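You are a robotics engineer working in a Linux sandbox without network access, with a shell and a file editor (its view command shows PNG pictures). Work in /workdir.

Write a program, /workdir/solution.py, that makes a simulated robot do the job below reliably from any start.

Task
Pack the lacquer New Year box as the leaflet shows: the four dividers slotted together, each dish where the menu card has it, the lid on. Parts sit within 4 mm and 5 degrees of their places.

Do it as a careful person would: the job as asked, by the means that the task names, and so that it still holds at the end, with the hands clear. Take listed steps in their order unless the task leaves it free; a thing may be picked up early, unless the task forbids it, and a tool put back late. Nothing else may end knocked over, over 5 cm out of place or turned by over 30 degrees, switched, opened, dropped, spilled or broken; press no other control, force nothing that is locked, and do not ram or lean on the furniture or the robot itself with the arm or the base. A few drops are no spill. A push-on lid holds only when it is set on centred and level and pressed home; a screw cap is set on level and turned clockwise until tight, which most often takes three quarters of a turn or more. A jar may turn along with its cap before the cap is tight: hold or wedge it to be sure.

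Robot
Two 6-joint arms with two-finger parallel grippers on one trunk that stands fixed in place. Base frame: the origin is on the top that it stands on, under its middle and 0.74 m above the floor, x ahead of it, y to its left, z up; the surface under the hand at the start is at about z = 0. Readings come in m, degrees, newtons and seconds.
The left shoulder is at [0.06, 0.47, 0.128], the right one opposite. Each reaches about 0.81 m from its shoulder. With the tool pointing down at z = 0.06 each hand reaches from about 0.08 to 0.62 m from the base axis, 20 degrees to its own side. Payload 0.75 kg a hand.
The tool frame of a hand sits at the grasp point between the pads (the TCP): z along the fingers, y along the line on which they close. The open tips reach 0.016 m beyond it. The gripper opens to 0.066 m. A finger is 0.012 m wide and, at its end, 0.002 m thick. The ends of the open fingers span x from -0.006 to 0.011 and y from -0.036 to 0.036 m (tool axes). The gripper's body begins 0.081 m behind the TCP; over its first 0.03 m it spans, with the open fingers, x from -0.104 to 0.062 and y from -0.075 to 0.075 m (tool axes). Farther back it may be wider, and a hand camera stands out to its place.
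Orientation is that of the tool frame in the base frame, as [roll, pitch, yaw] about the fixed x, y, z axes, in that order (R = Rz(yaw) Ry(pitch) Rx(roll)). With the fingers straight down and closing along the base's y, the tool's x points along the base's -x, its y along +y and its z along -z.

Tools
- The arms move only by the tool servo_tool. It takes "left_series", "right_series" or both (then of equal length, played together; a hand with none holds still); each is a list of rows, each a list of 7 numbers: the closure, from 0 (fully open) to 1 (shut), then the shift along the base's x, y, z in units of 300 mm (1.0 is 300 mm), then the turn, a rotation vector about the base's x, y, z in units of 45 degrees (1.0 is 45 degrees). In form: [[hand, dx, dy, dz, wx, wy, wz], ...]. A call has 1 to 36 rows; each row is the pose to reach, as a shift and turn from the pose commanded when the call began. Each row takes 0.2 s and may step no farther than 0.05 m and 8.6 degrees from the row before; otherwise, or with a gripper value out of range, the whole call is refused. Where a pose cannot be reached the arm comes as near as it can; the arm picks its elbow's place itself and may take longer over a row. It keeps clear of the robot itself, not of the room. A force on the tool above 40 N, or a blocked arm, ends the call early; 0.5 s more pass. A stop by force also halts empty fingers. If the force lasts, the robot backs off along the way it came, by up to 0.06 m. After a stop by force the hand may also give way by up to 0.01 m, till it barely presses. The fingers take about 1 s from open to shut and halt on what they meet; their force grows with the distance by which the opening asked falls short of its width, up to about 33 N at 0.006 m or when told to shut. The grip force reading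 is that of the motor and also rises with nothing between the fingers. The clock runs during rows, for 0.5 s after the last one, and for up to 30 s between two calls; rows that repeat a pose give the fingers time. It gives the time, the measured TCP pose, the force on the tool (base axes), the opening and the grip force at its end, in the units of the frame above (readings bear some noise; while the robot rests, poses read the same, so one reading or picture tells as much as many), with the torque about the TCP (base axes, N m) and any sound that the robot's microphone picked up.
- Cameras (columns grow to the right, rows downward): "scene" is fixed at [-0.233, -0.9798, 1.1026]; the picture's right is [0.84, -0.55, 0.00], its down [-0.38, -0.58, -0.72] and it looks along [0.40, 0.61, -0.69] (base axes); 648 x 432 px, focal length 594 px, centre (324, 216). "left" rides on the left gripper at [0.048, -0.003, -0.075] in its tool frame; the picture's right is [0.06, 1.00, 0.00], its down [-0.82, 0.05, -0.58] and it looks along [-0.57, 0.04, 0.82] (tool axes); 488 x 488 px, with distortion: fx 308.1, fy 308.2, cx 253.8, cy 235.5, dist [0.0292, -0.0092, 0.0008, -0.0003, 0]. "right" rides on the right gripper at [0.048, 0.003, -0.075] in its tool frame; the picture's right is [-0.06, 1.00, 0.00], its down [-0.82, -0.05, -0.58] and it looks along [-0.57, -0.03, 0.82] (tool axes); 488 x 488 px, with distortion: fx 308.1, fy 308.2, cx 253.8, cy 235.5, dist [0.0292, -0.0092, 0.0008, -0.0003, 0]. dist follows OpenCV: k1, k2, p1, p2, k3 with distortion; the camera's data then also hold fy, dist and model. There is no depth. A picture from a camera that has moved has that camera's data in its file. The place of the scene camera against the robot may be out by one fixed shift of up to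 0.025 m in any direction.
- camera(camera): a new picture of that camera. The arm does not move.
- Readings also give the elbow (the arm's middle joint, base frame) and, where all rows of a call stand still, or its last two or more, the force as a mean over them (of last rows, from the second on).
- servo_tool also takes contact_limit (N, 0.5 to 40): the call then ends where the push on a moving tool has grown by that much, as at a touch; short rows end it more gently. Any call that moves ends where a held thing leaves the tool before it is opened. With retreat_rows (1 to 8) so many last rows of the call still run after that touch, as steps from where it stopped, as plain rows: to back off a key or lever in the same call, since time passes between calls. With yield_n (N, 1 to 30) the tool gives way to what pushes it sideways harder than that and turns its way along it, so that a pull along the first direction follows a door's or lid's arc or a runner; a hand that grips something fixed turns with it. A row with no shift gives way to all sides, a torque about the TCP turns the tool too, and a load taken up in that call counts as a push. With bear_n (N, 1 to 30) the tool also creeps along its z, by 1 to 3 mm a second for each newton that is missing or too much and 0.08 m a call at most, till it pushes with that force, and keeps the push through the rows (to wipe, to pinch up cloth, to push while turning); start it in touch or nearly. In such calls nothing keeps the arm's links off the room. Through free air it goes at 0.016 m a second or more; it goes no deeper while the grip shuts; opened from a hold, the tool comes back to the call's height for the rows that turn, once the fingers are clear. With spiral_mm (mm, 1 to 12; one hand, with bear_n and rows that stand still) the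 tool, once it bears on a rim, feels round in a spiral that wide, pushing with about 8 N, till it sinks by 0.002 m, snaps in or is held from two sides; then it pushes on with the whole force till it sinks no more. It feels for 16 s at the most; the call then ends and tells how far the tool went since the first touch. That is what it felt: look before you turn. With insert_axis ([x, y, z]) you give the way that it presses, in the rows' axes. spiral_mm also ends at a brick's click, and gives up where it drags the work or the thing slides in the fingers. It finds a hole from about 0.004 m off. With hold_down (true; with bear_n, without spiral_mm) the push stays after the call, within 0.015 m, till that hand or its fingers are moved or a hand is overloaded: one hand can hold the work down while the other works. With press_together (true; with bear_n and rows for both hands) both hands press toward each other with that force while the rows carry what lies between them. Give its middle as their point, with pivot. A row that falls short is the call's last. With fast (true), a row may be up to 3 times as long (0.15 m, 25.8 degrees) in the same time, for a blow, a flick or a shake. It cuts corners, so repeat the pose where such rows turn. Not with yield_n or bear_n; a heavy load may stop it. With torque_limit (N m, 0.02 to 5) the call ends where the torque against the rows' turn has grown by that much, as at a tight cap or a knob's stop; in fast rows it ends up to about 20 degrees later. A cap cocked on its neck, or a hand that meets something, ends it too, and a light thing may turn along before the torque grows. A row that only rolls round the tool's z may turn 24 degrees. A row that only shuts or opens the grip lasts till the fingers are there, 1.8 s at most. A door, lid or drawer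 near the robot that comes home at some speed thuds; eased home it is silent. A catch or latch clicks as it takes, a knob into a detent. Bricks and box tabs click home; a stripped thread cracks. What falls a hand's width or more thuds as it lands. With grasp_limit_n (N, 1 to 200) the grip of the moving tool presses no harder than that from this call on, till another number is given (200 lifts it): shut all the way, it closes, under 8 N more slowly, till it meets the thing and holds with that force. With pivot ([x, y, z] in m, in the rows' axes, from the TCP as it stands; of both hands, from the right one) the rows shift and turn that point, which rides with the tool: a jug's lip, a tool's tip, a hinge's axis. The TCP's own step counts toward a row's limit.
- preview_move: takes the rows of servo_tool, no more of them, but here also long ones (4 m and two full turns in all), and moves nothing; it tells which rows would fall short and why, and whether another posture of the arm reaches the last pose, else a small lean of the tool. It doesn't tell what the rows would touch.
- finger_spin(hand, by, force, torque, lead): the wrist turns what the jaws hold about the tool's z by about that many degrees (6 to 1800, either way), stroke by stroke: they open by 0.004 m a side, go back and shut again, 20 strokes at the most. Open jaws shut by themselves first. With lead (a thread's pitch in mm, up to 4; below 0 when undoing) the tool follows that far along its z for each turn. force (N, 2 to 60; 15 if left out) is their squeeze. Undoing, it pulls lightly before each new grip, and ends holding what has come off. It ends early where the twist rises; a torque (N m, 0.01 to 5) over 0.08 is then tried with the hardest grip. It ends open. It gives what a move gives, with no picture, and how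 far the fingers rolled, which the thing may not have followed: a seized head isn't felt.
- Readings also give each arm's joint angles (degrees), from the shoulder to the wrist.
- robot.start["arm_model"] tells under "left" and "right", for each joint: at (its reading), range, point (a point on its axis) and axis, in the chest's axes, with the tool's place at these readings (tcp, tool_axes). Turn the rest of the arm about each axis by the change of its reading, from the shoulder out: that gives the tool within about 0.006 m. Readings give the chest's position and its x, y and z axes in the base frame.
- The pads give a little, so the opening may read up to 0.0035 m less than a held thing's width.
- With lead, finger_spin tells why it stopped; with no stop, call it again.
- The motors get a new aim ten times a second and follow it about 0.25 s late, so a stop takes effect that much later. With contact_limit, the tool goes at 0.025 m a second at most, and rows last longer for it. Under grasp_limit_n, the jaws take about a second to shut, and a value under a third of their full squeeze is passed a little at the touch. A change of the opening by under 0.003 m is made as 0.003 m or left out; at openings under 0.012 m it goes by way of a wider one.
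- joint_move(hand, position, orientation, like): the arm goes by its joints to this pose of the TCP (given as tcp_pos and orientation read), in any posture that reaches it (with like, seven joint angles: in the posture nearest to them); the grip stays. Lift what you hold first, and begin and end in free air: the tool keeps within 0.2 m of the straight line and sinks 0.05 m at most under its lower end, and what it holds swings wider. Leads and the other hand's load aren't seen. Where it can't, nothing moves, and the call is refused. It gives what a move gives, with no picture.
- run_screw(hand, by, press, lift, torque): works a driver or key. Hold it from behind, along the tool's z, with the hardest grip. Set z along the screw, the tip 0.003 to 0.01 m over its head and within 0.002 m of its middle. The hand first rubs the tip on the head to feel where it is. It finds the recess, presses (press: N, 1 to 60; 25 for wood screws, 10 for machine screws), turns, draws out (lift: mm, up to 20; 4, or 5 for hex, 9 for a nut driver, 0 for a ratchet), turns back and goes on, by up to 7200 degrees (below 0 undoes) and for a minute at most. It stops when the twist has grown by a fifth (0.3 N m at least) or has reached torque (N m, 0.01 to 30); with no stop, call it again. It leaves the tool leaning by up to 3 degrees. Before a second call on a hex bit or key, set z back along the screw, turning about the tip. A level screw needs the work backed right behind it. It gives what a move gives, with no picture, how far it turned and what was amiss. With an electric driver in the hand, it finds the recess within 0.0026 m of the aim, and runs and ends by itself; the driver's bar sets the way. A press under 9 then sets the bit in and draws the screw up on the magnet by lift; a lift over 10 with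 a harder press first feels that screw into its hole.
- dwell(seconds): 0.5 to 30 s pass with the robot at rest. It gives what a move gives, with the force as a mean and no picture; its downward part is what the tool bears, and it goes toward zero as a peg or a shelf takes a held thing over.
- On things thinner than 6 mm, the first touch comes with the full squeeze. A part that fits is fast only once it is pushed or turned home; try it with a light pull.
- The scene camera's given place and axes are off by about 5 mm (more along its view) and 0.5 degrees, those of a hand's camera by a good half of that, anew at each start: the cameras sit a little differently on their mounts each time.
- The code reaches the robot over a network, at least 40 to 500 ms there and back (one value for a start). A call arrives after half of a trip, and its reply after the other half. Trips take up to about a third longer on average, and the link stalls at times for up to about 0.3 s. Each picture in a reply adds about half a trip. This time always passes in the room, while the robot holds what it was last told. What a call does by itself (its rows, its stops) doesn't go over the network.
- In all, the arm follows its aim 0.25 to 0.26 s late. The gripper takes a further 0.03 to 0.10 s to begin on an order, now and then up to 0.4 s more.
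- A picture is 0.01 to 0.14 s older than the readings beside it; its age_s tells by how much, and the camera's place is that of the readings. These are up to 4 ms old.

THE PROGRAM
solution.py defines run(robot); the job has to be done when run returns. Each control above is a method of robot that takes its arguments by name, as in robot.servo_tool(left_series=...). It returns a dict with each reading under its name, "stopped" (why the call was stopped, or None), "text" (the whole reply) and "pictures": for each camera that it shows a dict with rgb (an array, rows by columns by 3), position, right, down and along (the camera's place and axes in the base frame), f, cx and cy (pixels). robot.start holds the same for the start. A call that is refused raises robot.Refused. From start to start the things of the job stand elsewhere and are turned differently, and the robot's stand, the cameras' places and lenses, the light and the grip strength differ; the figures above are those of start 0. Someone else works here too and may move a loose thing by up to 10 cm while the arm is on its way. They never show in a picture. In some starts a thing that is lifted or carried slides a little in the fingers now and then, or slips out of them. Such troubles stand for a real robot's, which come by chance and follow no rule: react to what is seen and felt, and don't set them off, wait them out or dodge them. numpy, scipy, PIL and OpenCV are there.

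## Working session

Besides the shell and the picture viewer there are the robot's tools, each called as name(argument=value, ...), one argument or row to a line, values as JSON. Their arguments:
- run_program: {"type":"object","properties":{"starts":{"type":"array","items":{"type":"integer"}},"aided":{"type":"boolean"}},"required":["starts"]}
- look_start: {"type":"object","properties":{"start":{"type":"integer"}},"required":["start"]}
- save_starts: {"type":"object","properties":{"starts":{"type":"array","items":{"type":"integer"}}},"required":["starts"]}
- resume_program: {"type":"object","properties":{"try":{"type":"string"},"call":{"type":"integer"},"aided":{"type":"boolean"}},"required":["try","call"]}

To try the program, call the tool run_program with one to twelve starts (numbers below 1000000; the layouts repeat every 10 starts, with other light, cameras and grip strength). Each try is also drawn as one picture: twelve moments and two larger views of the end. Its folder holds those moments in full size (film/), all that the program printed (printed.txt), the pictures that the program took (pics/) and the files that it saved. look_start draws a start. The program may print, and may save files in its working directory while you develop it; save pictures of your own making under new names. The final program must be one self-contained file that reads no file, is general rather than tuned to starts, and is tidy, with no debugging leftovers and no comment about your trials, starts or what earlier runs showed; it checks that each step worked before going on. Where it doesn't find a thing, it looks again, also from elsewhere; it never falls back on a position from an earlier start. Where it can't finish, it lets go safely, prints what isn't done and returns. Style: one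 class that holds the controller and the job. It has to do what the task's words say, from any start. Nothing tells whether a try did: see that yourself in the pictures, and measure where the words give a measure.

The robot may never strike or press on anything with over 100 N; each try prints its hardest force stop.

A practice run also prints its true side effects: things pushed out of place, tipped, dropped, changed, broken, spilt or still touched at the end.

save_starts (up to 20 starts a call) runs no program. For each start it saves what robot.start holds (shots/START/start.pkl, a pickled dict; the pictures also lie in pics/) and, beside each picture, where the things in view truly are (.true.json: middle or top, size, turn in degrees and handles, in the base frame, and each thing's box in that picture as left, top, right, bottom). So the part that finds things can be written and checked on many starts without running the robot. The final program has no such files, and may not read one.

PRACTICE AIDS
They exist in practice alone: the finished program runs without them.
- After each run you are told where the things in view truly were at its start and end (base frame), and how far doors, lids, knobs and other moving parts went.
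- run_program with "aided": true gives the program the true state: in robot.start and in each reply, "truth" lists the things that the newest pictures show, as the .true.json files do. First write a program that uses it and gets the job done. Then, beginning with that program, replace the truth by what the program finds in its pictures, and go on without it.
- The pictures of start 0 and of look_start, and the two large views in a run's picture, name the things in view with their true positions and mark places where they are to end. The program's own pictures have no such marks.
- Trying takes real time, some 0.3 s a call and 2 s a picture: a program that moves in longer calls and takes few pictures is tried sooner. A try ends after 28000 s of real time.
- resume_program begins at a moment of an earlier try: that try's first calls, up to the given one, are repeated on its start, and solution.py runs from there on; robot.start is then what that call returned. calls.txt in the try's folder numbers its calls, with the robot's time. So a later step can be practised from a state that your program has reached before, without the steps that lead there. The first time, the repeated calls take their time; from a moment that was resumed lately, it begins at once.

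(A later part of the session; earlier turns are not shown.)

View /workdir/v/a.png

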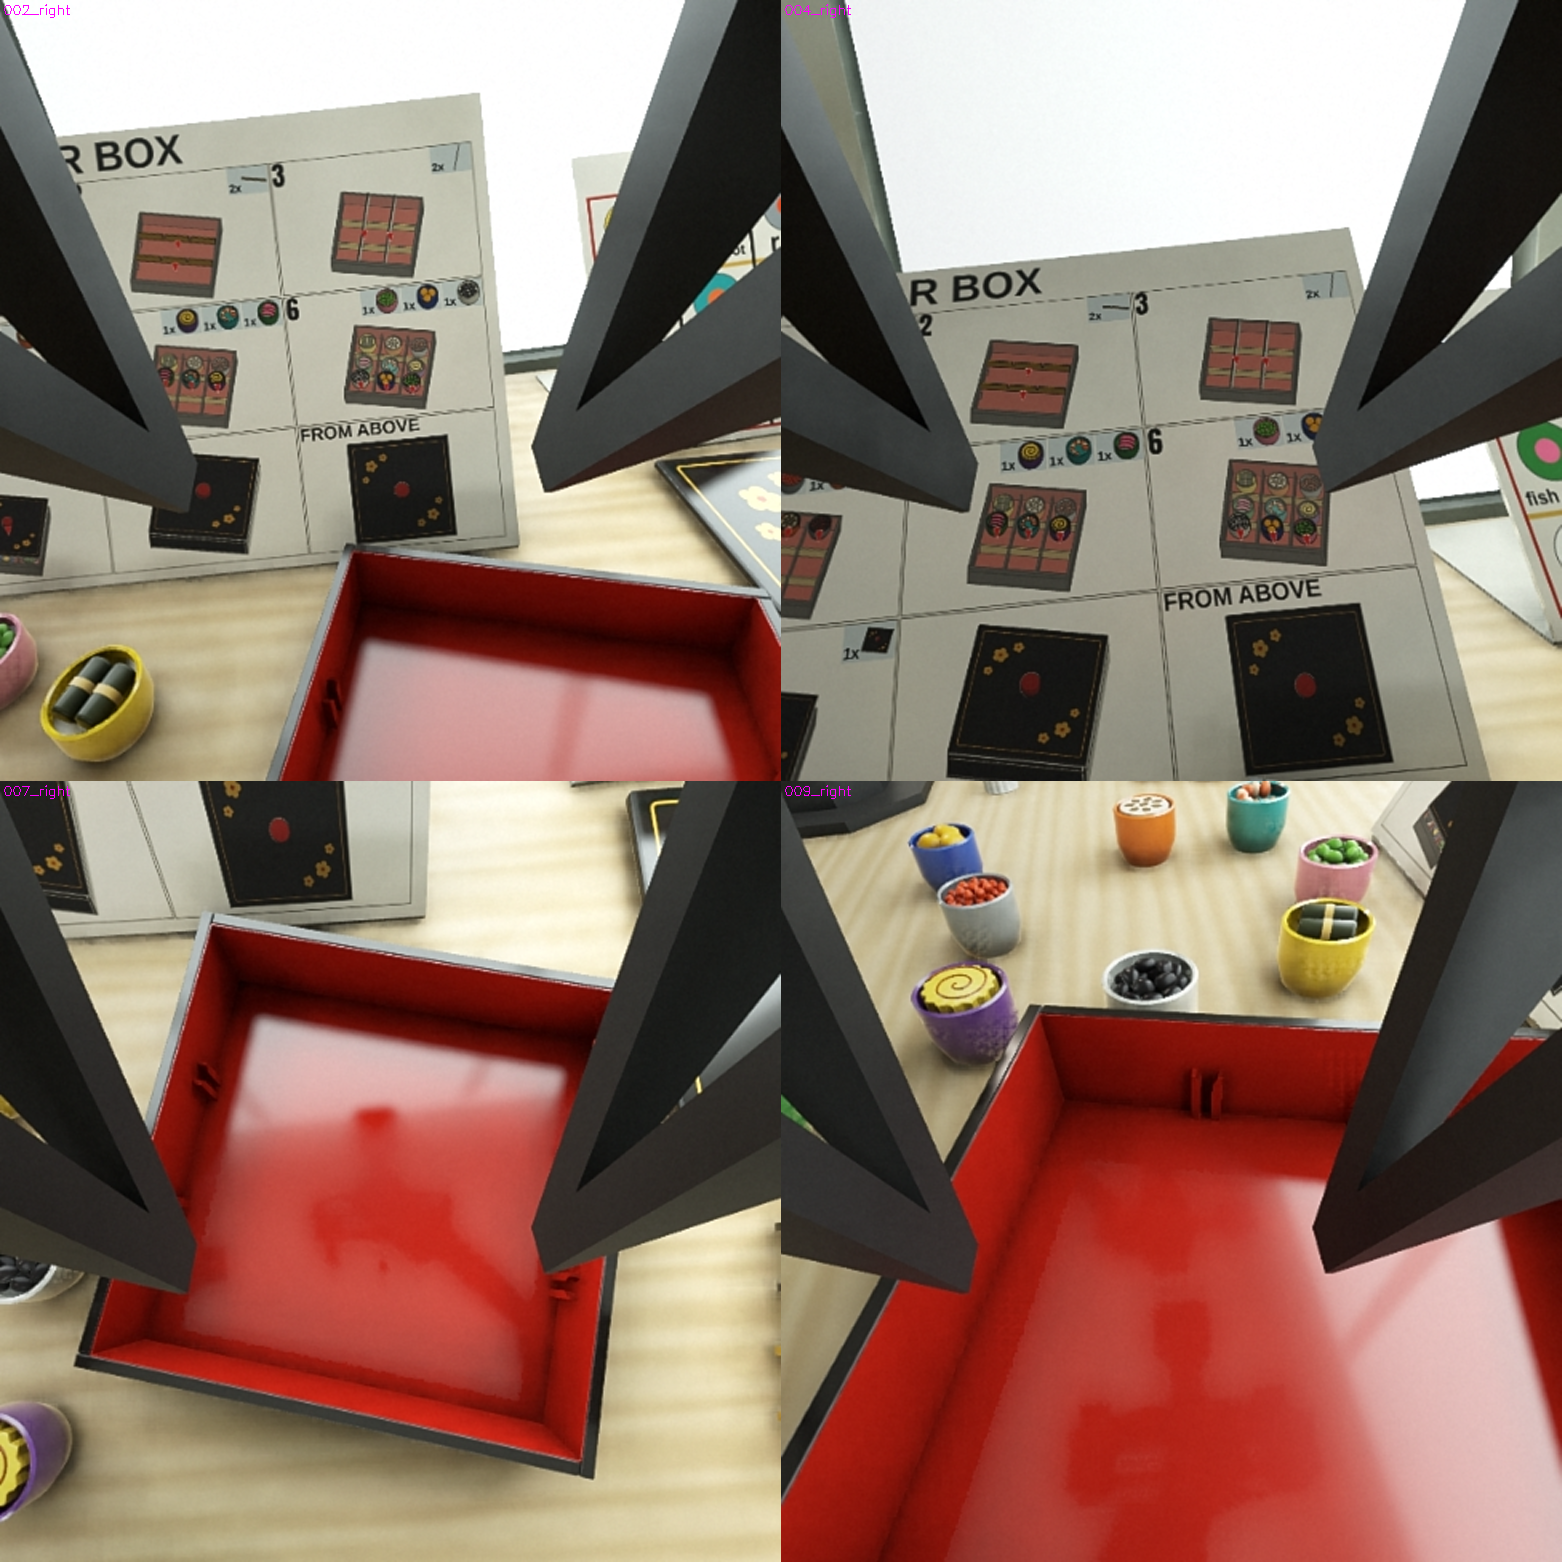

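View /workdir/v/b.png

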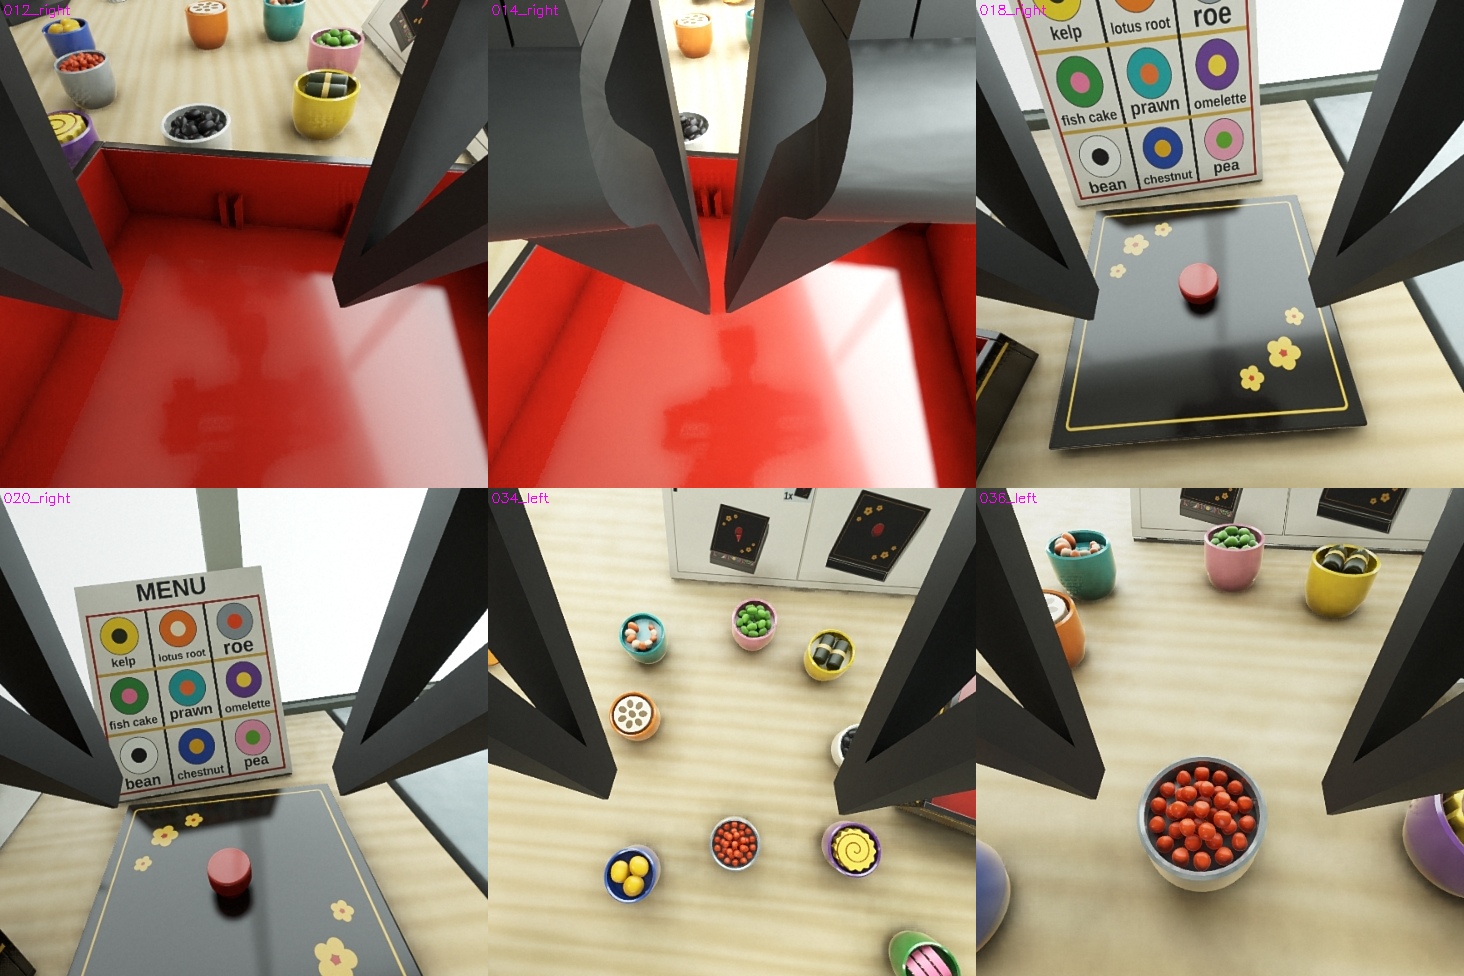

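View /workdir/v/c.png

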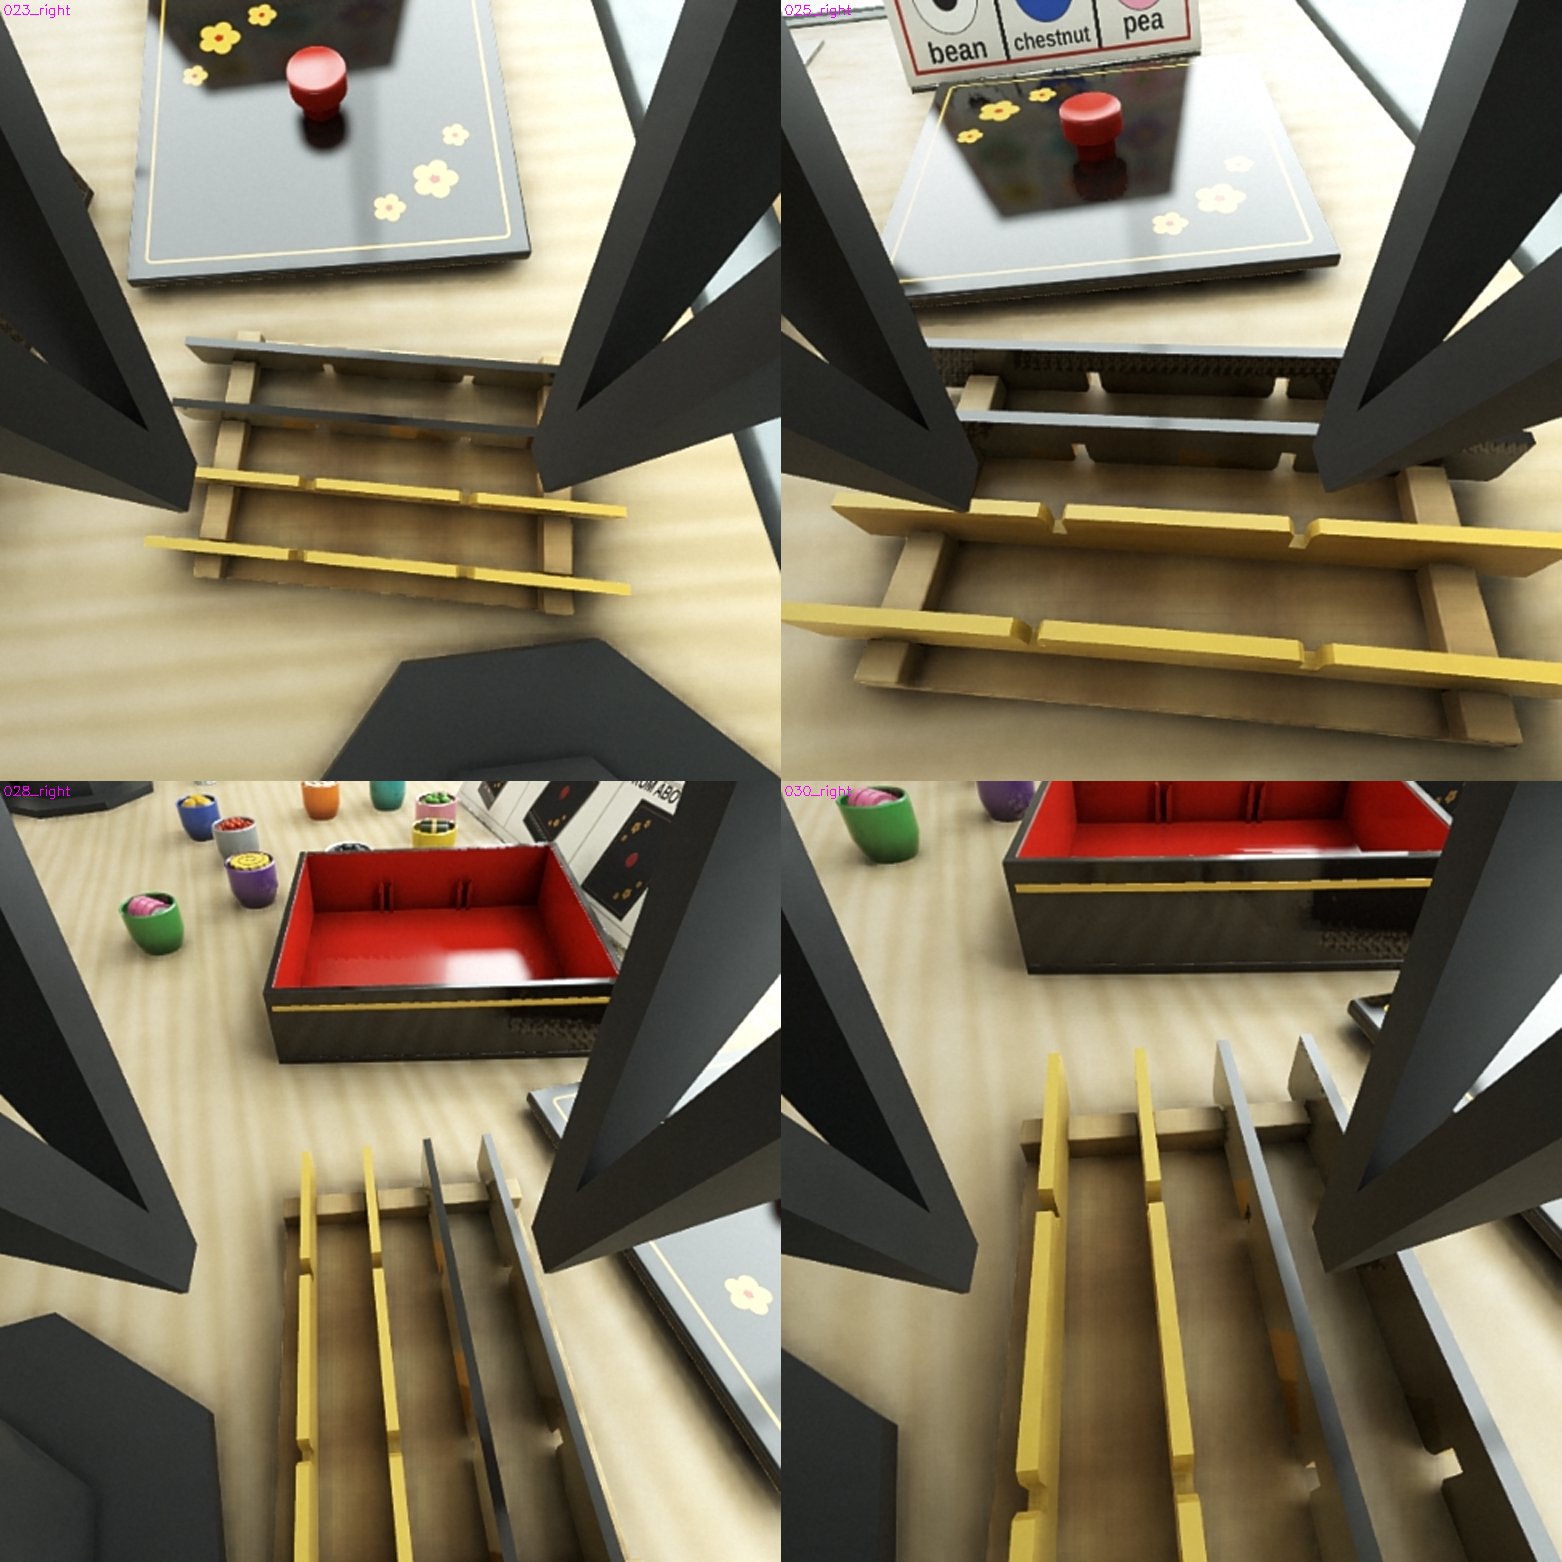

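```bash
cd /workdir; cat > zoom.py <<'EOF'
import cv2,numpy as np,sys
def crop(f,x0,y0,w,h,s,flip=True):
    im=cv2.imread(f) if isinstance(f,str) else f
    if flip: im=im[::-1,::-1]
    return cv2.resize(im[y0:y0+h,x0:x0+w],None,fx=s,fy=s,interpolation=cv2.INTER_CUBIC)
EOF
python3 -c "
from zoom import *
P='runs/003_start1/pics/'
a=crop(P+'012_right.png',190,135,80,100,6); b=crop(P+'012_right.png',60,130,80,100,6); c=crop(P+'007_right.png',310,345,80,100,6)
d=crop(P+'007_right.png',110,70,80,60,6); e=crop(P+'025_right.png',140,290,80,60,6); f=crop(P+'025_right.png',280,220,80,60,6)
cv2.imwrite('v/a.png',np.vstack([np.hstack([a,b,c]),np.hstack([d,e,f])]))
"
```

```text
(no output)
```

View /workdir/v/a.png

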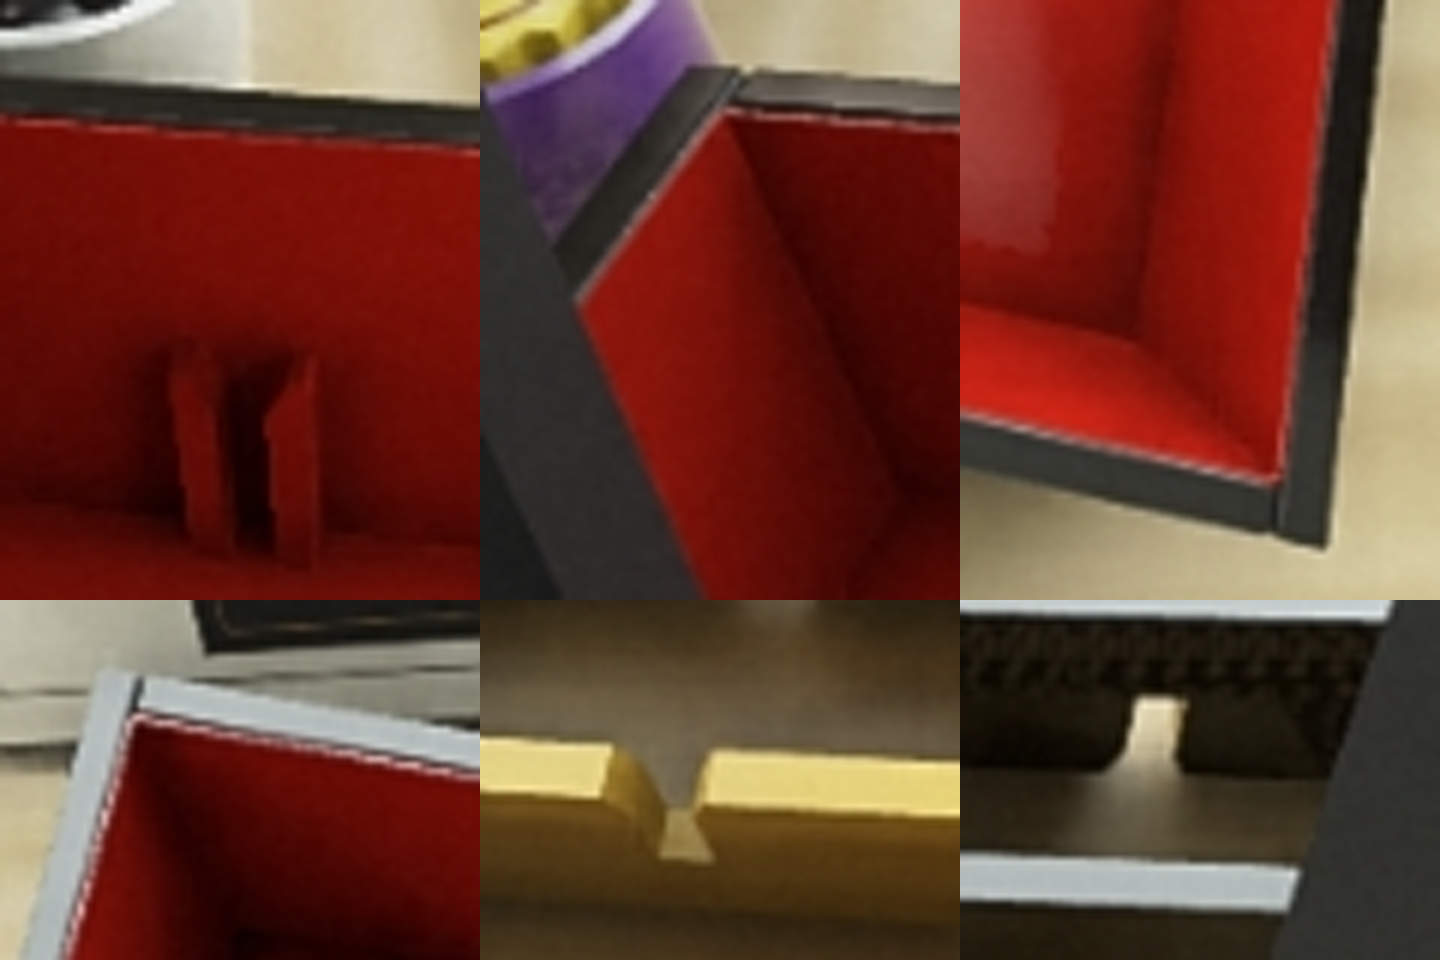

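```bash
cd /workdir; cat > dev0.py <<'EOF'
import numpy as np, pickle, os, time
from scipy.spatial.transform import Rotation as Rot
def Rof(o): return Rot.from_euler('xyz', o, degrees=True)
def down(yaw=0, pitch=0, roll=0):
    return Rot.from_euler('z', yaw, degrees=True)*Rot.from_euler('y', pitch, degrees=True)*Rot.from_euler('x', roll, degrees=True)*Rot.from_euler('y',180,degrees=True)
class B:
    def __init__(s, robot):
        s.r=robot; s.last=robot.start
        s.cmd={h:[np.array(s.last[h+'_tcp_pos']), Rof(s.last[h+'_orientation'])] for h in ('left','right')}
        s.g={'left':0,'right':0}
        s.log=[('start',robot.start)]
    def move(s,h,p,R=None,g=None,hold=2,step=0.035,quiet=True,**kw):
        p0,R0=s.cmd[h]; p=np.array(p,float); R=R0 if R is None else R
        if g is not None: s.g[h]=g
        rv=(R*R0.inv()).as_rotvec(degrees=True)
        n=int(max(1,np.ceil(np.linalg.norm(p-p0)/step),np.ceil(np.linalg.norm(rv)/8)))
        rows=[[s.g[h],*((p-p0)*k/n/0.3),*(rv*k/n/45)] for k in range(1,n+1)]
        rows+= [rows[-1]]*hold
        rows=[[float(v) for v in r] for r in rows]
        o=s.r.servo_tool(**{h+'_series':rows},**kw)
        s.cmd[h]=[p,R]; s.last=o
        s.log.append(('move',h,p,R.as_matrix(),o))
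        if not quiet or o['stopped']: print('cmd',h,p.round(4),'err mm',((np.array(o[h+'_tcp_pos'])-p)*1000).round(1),'rot',(Rof(o[h+'_orientation'])*R.inv()).as_rotvec(degrees=True).round(2),o['stopped'],o[h+'_force'],o[h+'_width'],o['time'])
        return o
    def pic(s,c):
        o=s.r.camera(camera=c); s.log.append(('pic',c,o,s.last)); return o
    def save(s): pickle.dump(s.log,open('log.pkl','wb'))
EOF
cat > solution.py <<'EOF'
import sys; sys.path.insert(0,'/workdir')
from dev0 import *
def run(robot):
    b=B(robot)
    T={t['name']:t for t in robot.start['truth']}
    box=np.array(T['lacquer box']['centre']); box[2]=0.052
    rng=np.random.default_rng(1)
    b.move('left',[0.25,0.3,0.25],down(0,0))
    for yaw in np.r_[np.linspace(0,-30,6),np.linspace(-30,120,36)]:
        pitch=rng.uniform(0,30)*(rng.random()<0.6)
        R=down(yaw,pitch,rng.uniform(-8,8)*(pitch>0))
        d=rng.uniform(0.2,0.32)
        look=R.apply([-0.42,0,0.907])
        cam=box+rng.uniform(-0.025,0.025,3)*[1,1,0]-look*d
        p=cam-R.apply([0.048,0,-0.075])
        b.move('right',p,R); b.pic('right')
    # small steps
    p=np.array([box[0],box[1]-0.1,0.2]); R=down(90,0)
    b.move('right',p,R); b.pic('right')
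    for ax in range(3):
        for sg in (1,-1):
            for k in range(6):
                p=p.copy(); p[ax]+=sg*(0.002 if ax<2 else 0.004)
                b.move('right',p,R,quiet=False)
                if k%2: b.pic('right')
    b.save()
EOF
```

```text
(no output)
```

run_program(
  starts=[1,2,8],
  aided=true,
)

```text
start 1: the program ran to its end; ended at 123 s after 141 calls; force stops 0; side effects: none; picture: runs/004_start1/film.png
truly, at the start (base frame, m): lacquer box middle [0.357, -0.151, 0.026], turned -108.0 degrees; gold divider middle [0.203, -0.424, 0.017], turned -102.0 degrees; black divider middle [0.262, -0.437, 0.017], turned -102.0 degrees; gold divider middle [0.233, -0.43, 0.017], turned -102.0 degrees; black divider middle [0.291, -0.443, 0.017], turned -102.0 degrees; bean dish middle [0.34, 0.022, 0.019], turned -88.0 degrees; chestnut dish middle [0.215, 0.229, 0.019], turned -71.0 degrees; pea dish middle [0.467, 0.127, 0.019], turned 6.0 degrees; fish cake dish middle [0.156, -0.027, 0.019], turned 37.0 degrees; prawn dish middle [0.447, 0.241, 0.019], turned 54.0 degrees; omelette dish middle [0.248, 0.032, 0.019], turned 76.0 degrees; kelp dish middle [0.435, 0.05, 0.019], turned 158.0 degrees; lotus root dish middle [0.362, 0.242, 0.019], turned 165.0 degrees; roe dish middle [0.247, 0.137, 0.019], turned -111.0 degrees; lacquer lid middle [0.457, -0.421, 0.018], turned -93.0 degrees; leaflet middle [0.617, 0.009, 0.133], turned -93.0 degrees
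truly, at the end (base frame, m): lacquer box middle [0.357, -0.151, 0.026], turned -108.0 degrees; gold divider middle [0.203, -0.424, 0.017], turned -102.0 degrees; black divider middle [0.262, -0.437, 0.017], turned -102.0 degrees; gold divider middle [0.233, -0.43, 0.017], turned -102.0 degrees; black divider middle [0.291, -0.443, 0.017], turned -102.0 degrees; bean dish middle [0.34, 0.022, 0.019], turned -88.0 degrees; chestnut dish middle [0.215, 0.229, 0.019], turned -71.0 degrees; pea dish middle [0.467, 0.127, 0.019], turned 6.0 degrees; fish cake dish middle [0.156, -0.027, 0.019], turned 37.0 degrees; prawn dish middle [0.447, 0.241, 0.019], turned 54.0 degrees; omelette dish middle [0.248, 0.032, 0.019], turned 76.0 degrees; kelp dish middle [0.435, 0.05, 0.019], turned 158.0 degrees; lotus root dish middle [0.362, 0.242, 0.019], turned 165.0 degrees; roe dish middle [0.247, 0.137, 0.019], turned -111.0 degrees; lacquer lid middle [0.457, -0.421, 0.018], turned -93.0 degrees; divider rack middle [0.247, -0.434, 0.008], turned -102.0 degrees
1.5, -2.4] 0.066 95.4
cmd right [ 0.357 -0.243  0.2  ] err mm [ -8.6  -5.2 -29.1] rot [ 4.84  2.93 -1.47] None [-1.2, -1.1, -1.5] 0.066 96.6
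cmd right [ 0.357 -0.241  0.2  ] err mm [ -8.4  -5.5 -27.6] rot [ 5.04  2.73 -1.48] None [-1.6, -1.8, -1.6] 0.066 98.0
cmd right [ 0.357 -0.239  0.2  ] err mm [ -9.1  -5.2 -26.7] rot [ 5.13  2.63 -1.38] None [-1.8, -2.1, -1.3] 0.066 99.2
cmd right [ 0.357 -0.241  0.2  ] err mm [ -8.9  -3.1 -26.5] rot [ 5.13  2.53 -1.38] None [-0.4, 0.5, 1.6] 0.066 100.6
cmd right [ 0.357 -0.243  0.2  ] err mm [ -8.2  -1.9 -26.5] rot [ 5.14  2.53 -1.48] None [2.2, 0.4, -0.6] 0.066 101.8
cmd right [ 0.357 -0.245  0.2  ] err mm [ -7.2  -1.4 -26.5] rot [ 5.14  2.53 -1.48] None [2.3, 1.4, 1.5] 0.066 103.2
cmd right [ 0.357 -0.247  0.2  ] err mm [ -6.   -1.  -26.7] rot [ 5.14  2.53 -1.48] None [1.5, 2.1, 1.3] 0.066 104.5
cmd right [ 0.357 -0.249  0.2  ] err mm [ -6.5  -1.1 -28.3] rot [ 5.04  2.73 -1.48] None [3.2, 2.0, 1.6] 0.066 105.8
cmd right [ 0.357 -0.251  0.2  ] err mm [ -6.3  -1.3 -29.3] rot [ 4.94  2.93 -1.47] None [2.5, 2.7, 1.1] 0.066 107.1
cmd right [ 0.357 -0.251  0.204] err mm [ -7.3  -2.  -33.4] rot [ 4.74  3.13 -1.47] None [0.7, 1.3, -2.0] 0.066 108.5
cmd right [ 0.357 -0.251  0.208] err mm [ -8.2  -2.8 -34.7] rot [ 4.55  3.44 -1.46] None [-0.2, 0.1, -1.8] 0.066 109.7
cmd right [ 0.357 -0.251  0.212] err mm [ -7.5  -2.3 -35.2] rot [ 4.54  3.44 -1.36] None [0.2, -0.7, -1.3] 0.066 111.1
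cmd right [ 0.357 -0.251  0.216] err mm [ -7.5  -2.2 -34.5] rot [ 4.64  3.44 -1.26] None [-0.9, -0.2, -2.5] 0.066 112.3
cmd right [ 0.357 -0.251  0.22 ] err mm [ -7.6  -2.5 -35.2] rot [ 4.55  3.54 -1.36] None [0.1, -0.2, -3.0] 0.066 113.7
cmd right [ 0.357 -0.251  0.224] err mm [ -7.4  -2.1 -36. ] rot [ 4.54  3.54 -1.26] None [-0.3, -0.1, -3.0] 0.066 114.9
cmd right [ 0.357 -0.251  0.22 ] err mm [ -6.9  -1.9 -31.2] rot [ 4.74  3.34 -1.36] None [2.8, 1.5, 0.5] 0.066 116.3
cmd right [ 0.357 -0.251  0.216] err mm [ -5.5  -1.1 -28.2] rot [ 5.04  2.83 -1.37] None [3.4, 2.6, 0.7] 0.066 117.6
cmd right [ 0.357 -0.251  0.212] err mm [ -5.9  -1.5 -28.1] rot [ 4.94  2.83 -1.47] None [2.8, 2.1, 1.5] 0.066 119.0
cmd right [ 0.357 -0.251  0.208] err mm [ -5.8  -1.4 -26.7] rot [ 5.14  2.62 -1.58] None [2.8, 1.7, 1.2] 0.066 120.2
cmd right [ 0.357 -0.251  0.204] err mm [ -6.5  -2.1 -26.2] rot [ 5.14  2.62 -1.58] None [2.2, 2.1, 2.2] 0.066 121.6
cmd right [ 0.357 -0.251  0.2  ] err mm [ -6.   -2.  -25.5] rot [ 5.24  2.53 -1.48] None [2.4, 1.9, 1.6] 0.066 122.8

start 2: the program ran to its end; ended at 140 s after 141 calls; force stops 0; side effects: none; picture: runs/004_start2/film.png
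truly, at the start (base frame, m): lacquer box middle [0.387, -0.134, 0.026], turned -78.0 degrees; gold divider middle [0.188, -0.426, 0.017], turned -95.0 degrees; black divider middle [0.248, -0.431, 0.017], turned -95.0 degrees; gold divider middle [0.218, -0.429, 0.017], turned -95.0 degrees; black divider middle [0.278, -0.434, 0.017], turned -95.0 degrees; bean dish middle [0.34, 0.034, 0.019], turned -101.0 degrees; chestnut dish middle [0.25, 0.229, 0.019], turned -88.0 degrees; pea dish middle [0.448, 0.12, 0.019], turned -26.0 degrees; fish cake dish middle [0.213, 0.04, 0.019], turned 4.0 degrees; prawn dish middle [0.423, 0.214, 0.019], turned 81.0 degrees; omelette dish middle [0.18, 0.113, 0.019], turned 77.0 degrees; kelp dish middle [0.48, 0.041, 0.019], turned 141.0 degrees; lotus root dish middle [0.341, 0.214, 0.019], turned -146.0 degrees; roe dish middle [0.318, 0.118, 0.019], turned -142.0 degrees; lacquer lid middle [0.445, -0.441, 0.018], turned -89.0 degrees; leaflet middle [0.641, -0.054, 0.133], turned -91.0 degrees
truly, at the end (base frame, m): lacquer box middle [0.387, -0.134, 0.026], turned -78.0 degrees; gold divider middle [0.188, -0.426, 0.017], turned -95.0 degrees; black divider middle [0.248, -0.431, 0.017], turned -95.0 degrees; gold divider middle [0.218, -0.429, 0.017], turned -95.0 degrees; black divider middle [0.278, -0.434, 0.017], turned -95.0 degrees; bean dish middle [0.34, 0.034, 0.019], turned -101.0 degrees; chestnut dish middle [0.25, 0.229, 0.019], turned -88.0 degrees; pea dish middle [0.448, 0.12, 0.019], turned -26.0 degrees; fish cake dish middle [0.213, 0.04, 0.019], turned 4.0 degrees; prawn dish middle [0.423, 0.214, 0.019], turned 81.0 degrees; omelette dish middle [0.18, 0.113, 0.019], turned 77.0 degrees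; kelp dish middle [0.48, 0.041, 0.019], turned 141.0 degrees; lotus root dish middle [0.341, 0.214, 0.019], turned -146.0 degrees; roe dish middle [0.318, 0.118, 0.019], turned -142.0 degrees; lacquer lid middle [0.445, -0.441, 0.018], turned -89.0 degrees; divider rack middle [0.233, -0.43, 0.008], turned -95.0 degrees
 -0.7] 0.066 108.7
cmd right [ 0.387 -0.226  0.2  ] err mm [-11.6  -7.4 -46. ] rot [ 7.78  3.63 -2.24] None [0.2, -0.3, -0.9] 0.066 110.0
cmd right [ 0.387 -0.224  0.2  ] err mm [-12.4  -7.5 -44.9] rot [ 7.87  3.53 -2.14] None [-1.3, -2.2, -1.5] 0.066 111.6
cmd right [ 0.387 -0.222  0.2  ] err mm [-11.2  -7.3 -42.8] rot [ 8.17  3.12 -2.16] None [-3.0, -1.4, -1.5] 0.066 113.0
cmd right [ 0.387 -0.224  0.2  ] err mm [-10.9  -5.1 -42.5] rot [ 8.16  3.02 -2.17] None [-0.2, -0.6, -1.0] 0.066 114.6
cmd right [ 0.387 -0.226  0.2  ] err mm [-10.1  -4.2 -42.3] rot [ 8.17  3.02 -2.27] None [1.2, 1.2, 0.4] 0.066 115.9
cmd right [ 0.387 -0.228  0.2  ] err mm [ -9.3  -3.7 -42.4] rot [ 8.17  3.02 -2.27] None [2.5, 1.6, 0.6] 0.066 117.5
cmd right [ 0.387 -0.23   0.2  ] err mm [ -9.5  -3.7 -44.2] rot [ 8.07  3.22 -2.26] None [2.5, 1.2, 1.1] 0.066 118.9
cmd right [ 0.387 -0.232  0.2  ] err mm [ -8.9  -3.2 -44.2] rot [ 8.07  3.22 -2.26] None [2.9, 2.7, -1.0] 0.066 120.5
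cmd right [ 0.387 -0.234  0.2  ] err mm [ -9.   -2.8 -45.3] rot [ 7.87  3.42 -2.25] None [2.7, 2.9, -0.3] 0.066 121.8
cmd right [ 0.387 -0.234  0.204] err mm [-10.6  -3.7 -49.2] rot [ 7.68  3.73 -2.24] None [0.5, 1.3, -1.8] 0.066 123.5
cmd right [ 0.387 -0.234  0.208] err mm [-10.8  -4.3 -51.2] rot [ 7.58  3.93 -2.23] None [-1.0, 0.4, -1.8] 0.066 124.8
cmd right [ 0.387 -0.234  0.212] err mm [-10.6  -3.9 -51.2] rot [ 7.58  4.04 -2.12] None [0.4, 1.1, -2.9] 0.066 126.4
cmd right [ 0.387 -0.234  0.216] err mm [-10.4  -3.9 -51.2] rot [ 7.58  4.04 -2.12] None [-1.5, -0.3, -3.1] 0.066 127.8
cmd right [ 0.387 -0.234  0.22 ] err mm [-10.   -3.6 -50.6] rot [ 7.68  4.03 -2.12] None [-0.2, 1.2, -1.2] 0.066 129.4
cmd right [ 0.387 -0.234  0.224] err mm [-10.   -3.9 -51.2] rot [ 7.58  4.04 -2.12] None [0.7, -0.4, -3.5] 0.066 130.7
cmd right [ 0.387 -0.234  0.22 ] err mm [ -9.3  -3.2 -46.8] rot [ 7.78  3.83 -2.13] None [2.4, 2.2, 0.3] 0.066 132.4
cmd right [ 0.387 -0.234  0.216] err mm [ -8.7  -3.  -44.8] rot [ 7.87  3.53 -2.14] None [3.7, 2.5, 1.0] 0.066 133.7
cmd right [ 0.387 -0.234  0.212] err mm [ -9.2  -3.6 -44.5] rot [ 7.98  3.52 -2.24] None [2.5, 1.8, 0.5] 0.066 135.3
cmd right [ 0.387 -0.234  0.208] err mm [ -9.1  -3.5 -43. ] rot [ 8.07  3.22 -2.26] None [3.3, 1.9, 1.8] 0.066 136.7
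cmd right [ 0.387 -0.234  0.204] err mm [ -8.9  -3.7 -42. ] rot [ 8.17  3.11 -2.36] None [2.2, 1.3, 1.5] 0.066 138.3
cmd right [ 0.387 -0.234  0.2  ] err mm [ -9.3  -4.  -41.2] rot [ 8.17  3.02 -2.27] None [2.2, 1.4, 1.6] 0.066 139.6

start 8: the program ran to its end; ended at 129 s after 141 calls; force stops 0; side effects: none; picture: runs/004_start8/film.png
truly, at the start (base frame, m): lacquer box middle [0.38, -0.263, 0.026], turned -102.0 degrees; gold divider middle [0.194, -0.506, 0.017], turned -110.0 degrees; black divider middle [0.251, -0.526, 0.017], turned -110.0 degrees; gold divider middle [0.223, -0.516, 0.017], turned -110.0 degrees; black divider middle [0.279, -0.536, 0.017], turned -110.0 degrees; bean dish middle [0.359, -0.053, 0.019], turned -82.0 degrees; chestnut dish middle [0.152, 0.095, 0.019], turned -75.0 degrees; pea dish middle [0.438, 0.021, 0.019], turned -22.0 degrees; prawn dish middle [0.43, 0.143, 0.019], turned 87.0 degrees; omelette dish middle [0.269, 0.061, 0.019], turned 114.0 degrees; kelp dish middle [0.444, -0.069, 0.019], turned 170.0 degrees; lotus root dish middle [0.325, 0.154, 0.019], turned -173.0 degrees; roe dish middle [0.347, 0.036, 0.019], turned -129.0 degrees; lacquer lid middle [0.452, -0.51, 0.018], turned -90.0 degrees; spinner nut middle [0.237, 0.35, 0.013], turned -90.0 degrees; leaflet middle [0.625, -0.163, 0.133], turned -92.0 degrees
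truly, at the end (base frame, m): lacquer box middle [0.38, -0.263, 0.026], turned -102.0 degrees; gold divider middle [0.194, -0.506, 0.017], turned -110.0 degrees; black divider middle [0.251, -0.526, 0.017], turned -110.0 degrees; gold divider middle [0.223, -0.516, 0.017], turned -110.0 degrees; black divider middle [0.279, -0.536, 0.017], turned -110.0 degrees; bean dish middle [0.359, -0.053, 0.019], turned -82.0 degrees; chestnut dish middle [0.152, 0.095, 0.019], turned -75.0 degrees; pea dish middle [0.438, 0.021, 0.019], turned -22.0 degrees; fish cake dish middle [0.172, -0.097, 0.019], turned 16.0 degrees; prawn dish middle [0.43, 0.143, 0.019], turned 87.0 degrees; omelette dish middle [0.269, 0.061, 0.019], turned 114.0 degrees; kelp dish middle [0.444, -0.069, 0.019], turned 170.0 degrees; lotus root dish middle [0.325, 0.154, 0.019], turned -173.0 degrees; roe dish middle [0.347, 0.036, 0.019], turned -129.0 degrees; lacquer lid middle [0.452, -0.51, 0.018], turned -90.0 degrees; spinner nut middle [0.237, 0.35, 0.013], turned -90.0 degrees
2.4 -9. ] rot [ 0.9   2.2  -0.18] None [0.9, 0.4, 0.2] 0.066 100.5
cmd right [ 0.38  -0.355  0.2  ] err mm [-1.7 -2.8 -8.7] rot [ 0.9   2.2  -0.08] None [1.0, -0.4, -0.5] 0.066 101.7
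cmd right [ 0.38  -0.353  0.2  ] err mm [-2.1 -3.  -8.4] rot [ 0.9   2.1  -0.18] None [0.3, 0.3, -0.6] 0.066 103.2
cmd right [ 0.38  -0.351  0.2  ] err mm [-2.6 -3.5 -8.4] rot [ 0.9   2.1  -0.18] None [-0.2, 0.4, -1.7] 0.066 104.5
cmd right [ 0.38  -0.353  0.2  ] err mm [-2.5 -1.4 -8.2] rot [ 0.9   2.   -0.18] None [1.7, 0.8, -0.5] 0.066 106.0
cmd right [ 0.38  -0.355  0.2  ] err mm [-2.6  0.  -8.2] rot [ 0.9   2.   -0.18] None [2.7, 0.8, 0.4] 0.066 107.2
cmd right [ 0.38  -0.357  0.2  ] err mm [-1.6  0.  -8.1] rot [ 0.9   2.   -0.08] None [2.1, 1.2, 0.7] 0.066 108.7
cmd right [ 0.38  -0.359  0.2  ] err mm [-1.4  0.6 -8.4] rot [ 0.9   2.   -0.08] None [2.5, 1.0, 0.4] 0.066 110.0
cmd right [ 0.38  -0.361  0.2  ] err mm [-1.1  0.7 -8.5] rot [ 0.9   2.   -0.18] None [3.2, 1.3, 1.6] 0.066 111.4
cmd right [ 0.38  -0.363  0.2  ] err mm [-0.4  0.4 -8.4] rot [ 0.9   2.   -0.18] None [3.6, 1.9, 0.7] 0.066 112.7
cmd right [ 0.38  -0.363  0.204] err mm [ -2.1  -0.7 -12.2] rot [ 0.8   2.4  -0.18] None [1.4, 0.7, -1.8] 0.066 114.2
cmd right [ 0.38  -0.363  0.208] err mm [ -2.7  -1.1 -13.1] rot [ 0.7   2.7  -0.18] None [-1.2, -0.2, -2.5] 0.066 115.4
cmd right [ 0.38  -0.363  0.212] err mm [ -2.2  -1.5 -12.8] rot [ 0.7   2.7  -0.18] None [-0.9, -0.1, -2.8] 0.066 116.9
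cmd right [ 0.38  -0.363  0.216] err mm [ -1.6  -1.5 -12.6] rot [ 0.8   2.6  -0.18] None [-0.7, -0.4, -2.3] 0.066 118.2
cmd right [ 0.38  -0.363  0.22 ] err mm [ -1.4  -1.4 -12.8] rot [ 0.8   2.6  -0.18] None [0.0, -1.0, -2.3] 0.066 119.6
cmd right [ 0.38  -0.363  0.224] err mm [ -1.9  -1.3 -13.3] rot [ 0.7   2.8  -0.08] None [-0.1, -0.3, -1.8] 0.066 120.9
cmd right [ 0.38  -0.363  0.22 ] err mm [-0.5 -0.9 -9. ] rot [ 0.9   2.3  -0.18] None [3.0, 0.0, 0.5] 0.066 122.3
cmd right [ 0.38  -0.363  0.216] err mm [ 0.4 -0.7 -7.4] rot [ 0.9   2.   -0.18] None [3.2, 2.0, 1.3] 0.066 123.6
cmd right [ 0.38  -0.363  0.212] err mm [-0.1 -1.  -7.1] rot [ 0.9   2.   -0.18] None [3.5, 0.9, 2.0] 0.066 125.1
cmd right [ 0.38  -0.363  0.208] err mm [-0.5 -1.2 -7.3] rot [ 0.9   2.   -0.18] None [2.5, 1.9, 1.9] 0.066 126.3
cmd right [ 0.38  -0.363  0.204] err mm [-0.7 -1.1 -7.4] rot [ 1.    1.9  -0.28] None [2.6, 0.8, 1.4] 0.066 127.8
cmd right [ 0.38  -0.363  0.2  ] err mm [-0.4 -1.1 -5.6] rot [ 1.    1.7  -0.29] None [2.6, 0.1, 1.4] 0.066 129.1
```

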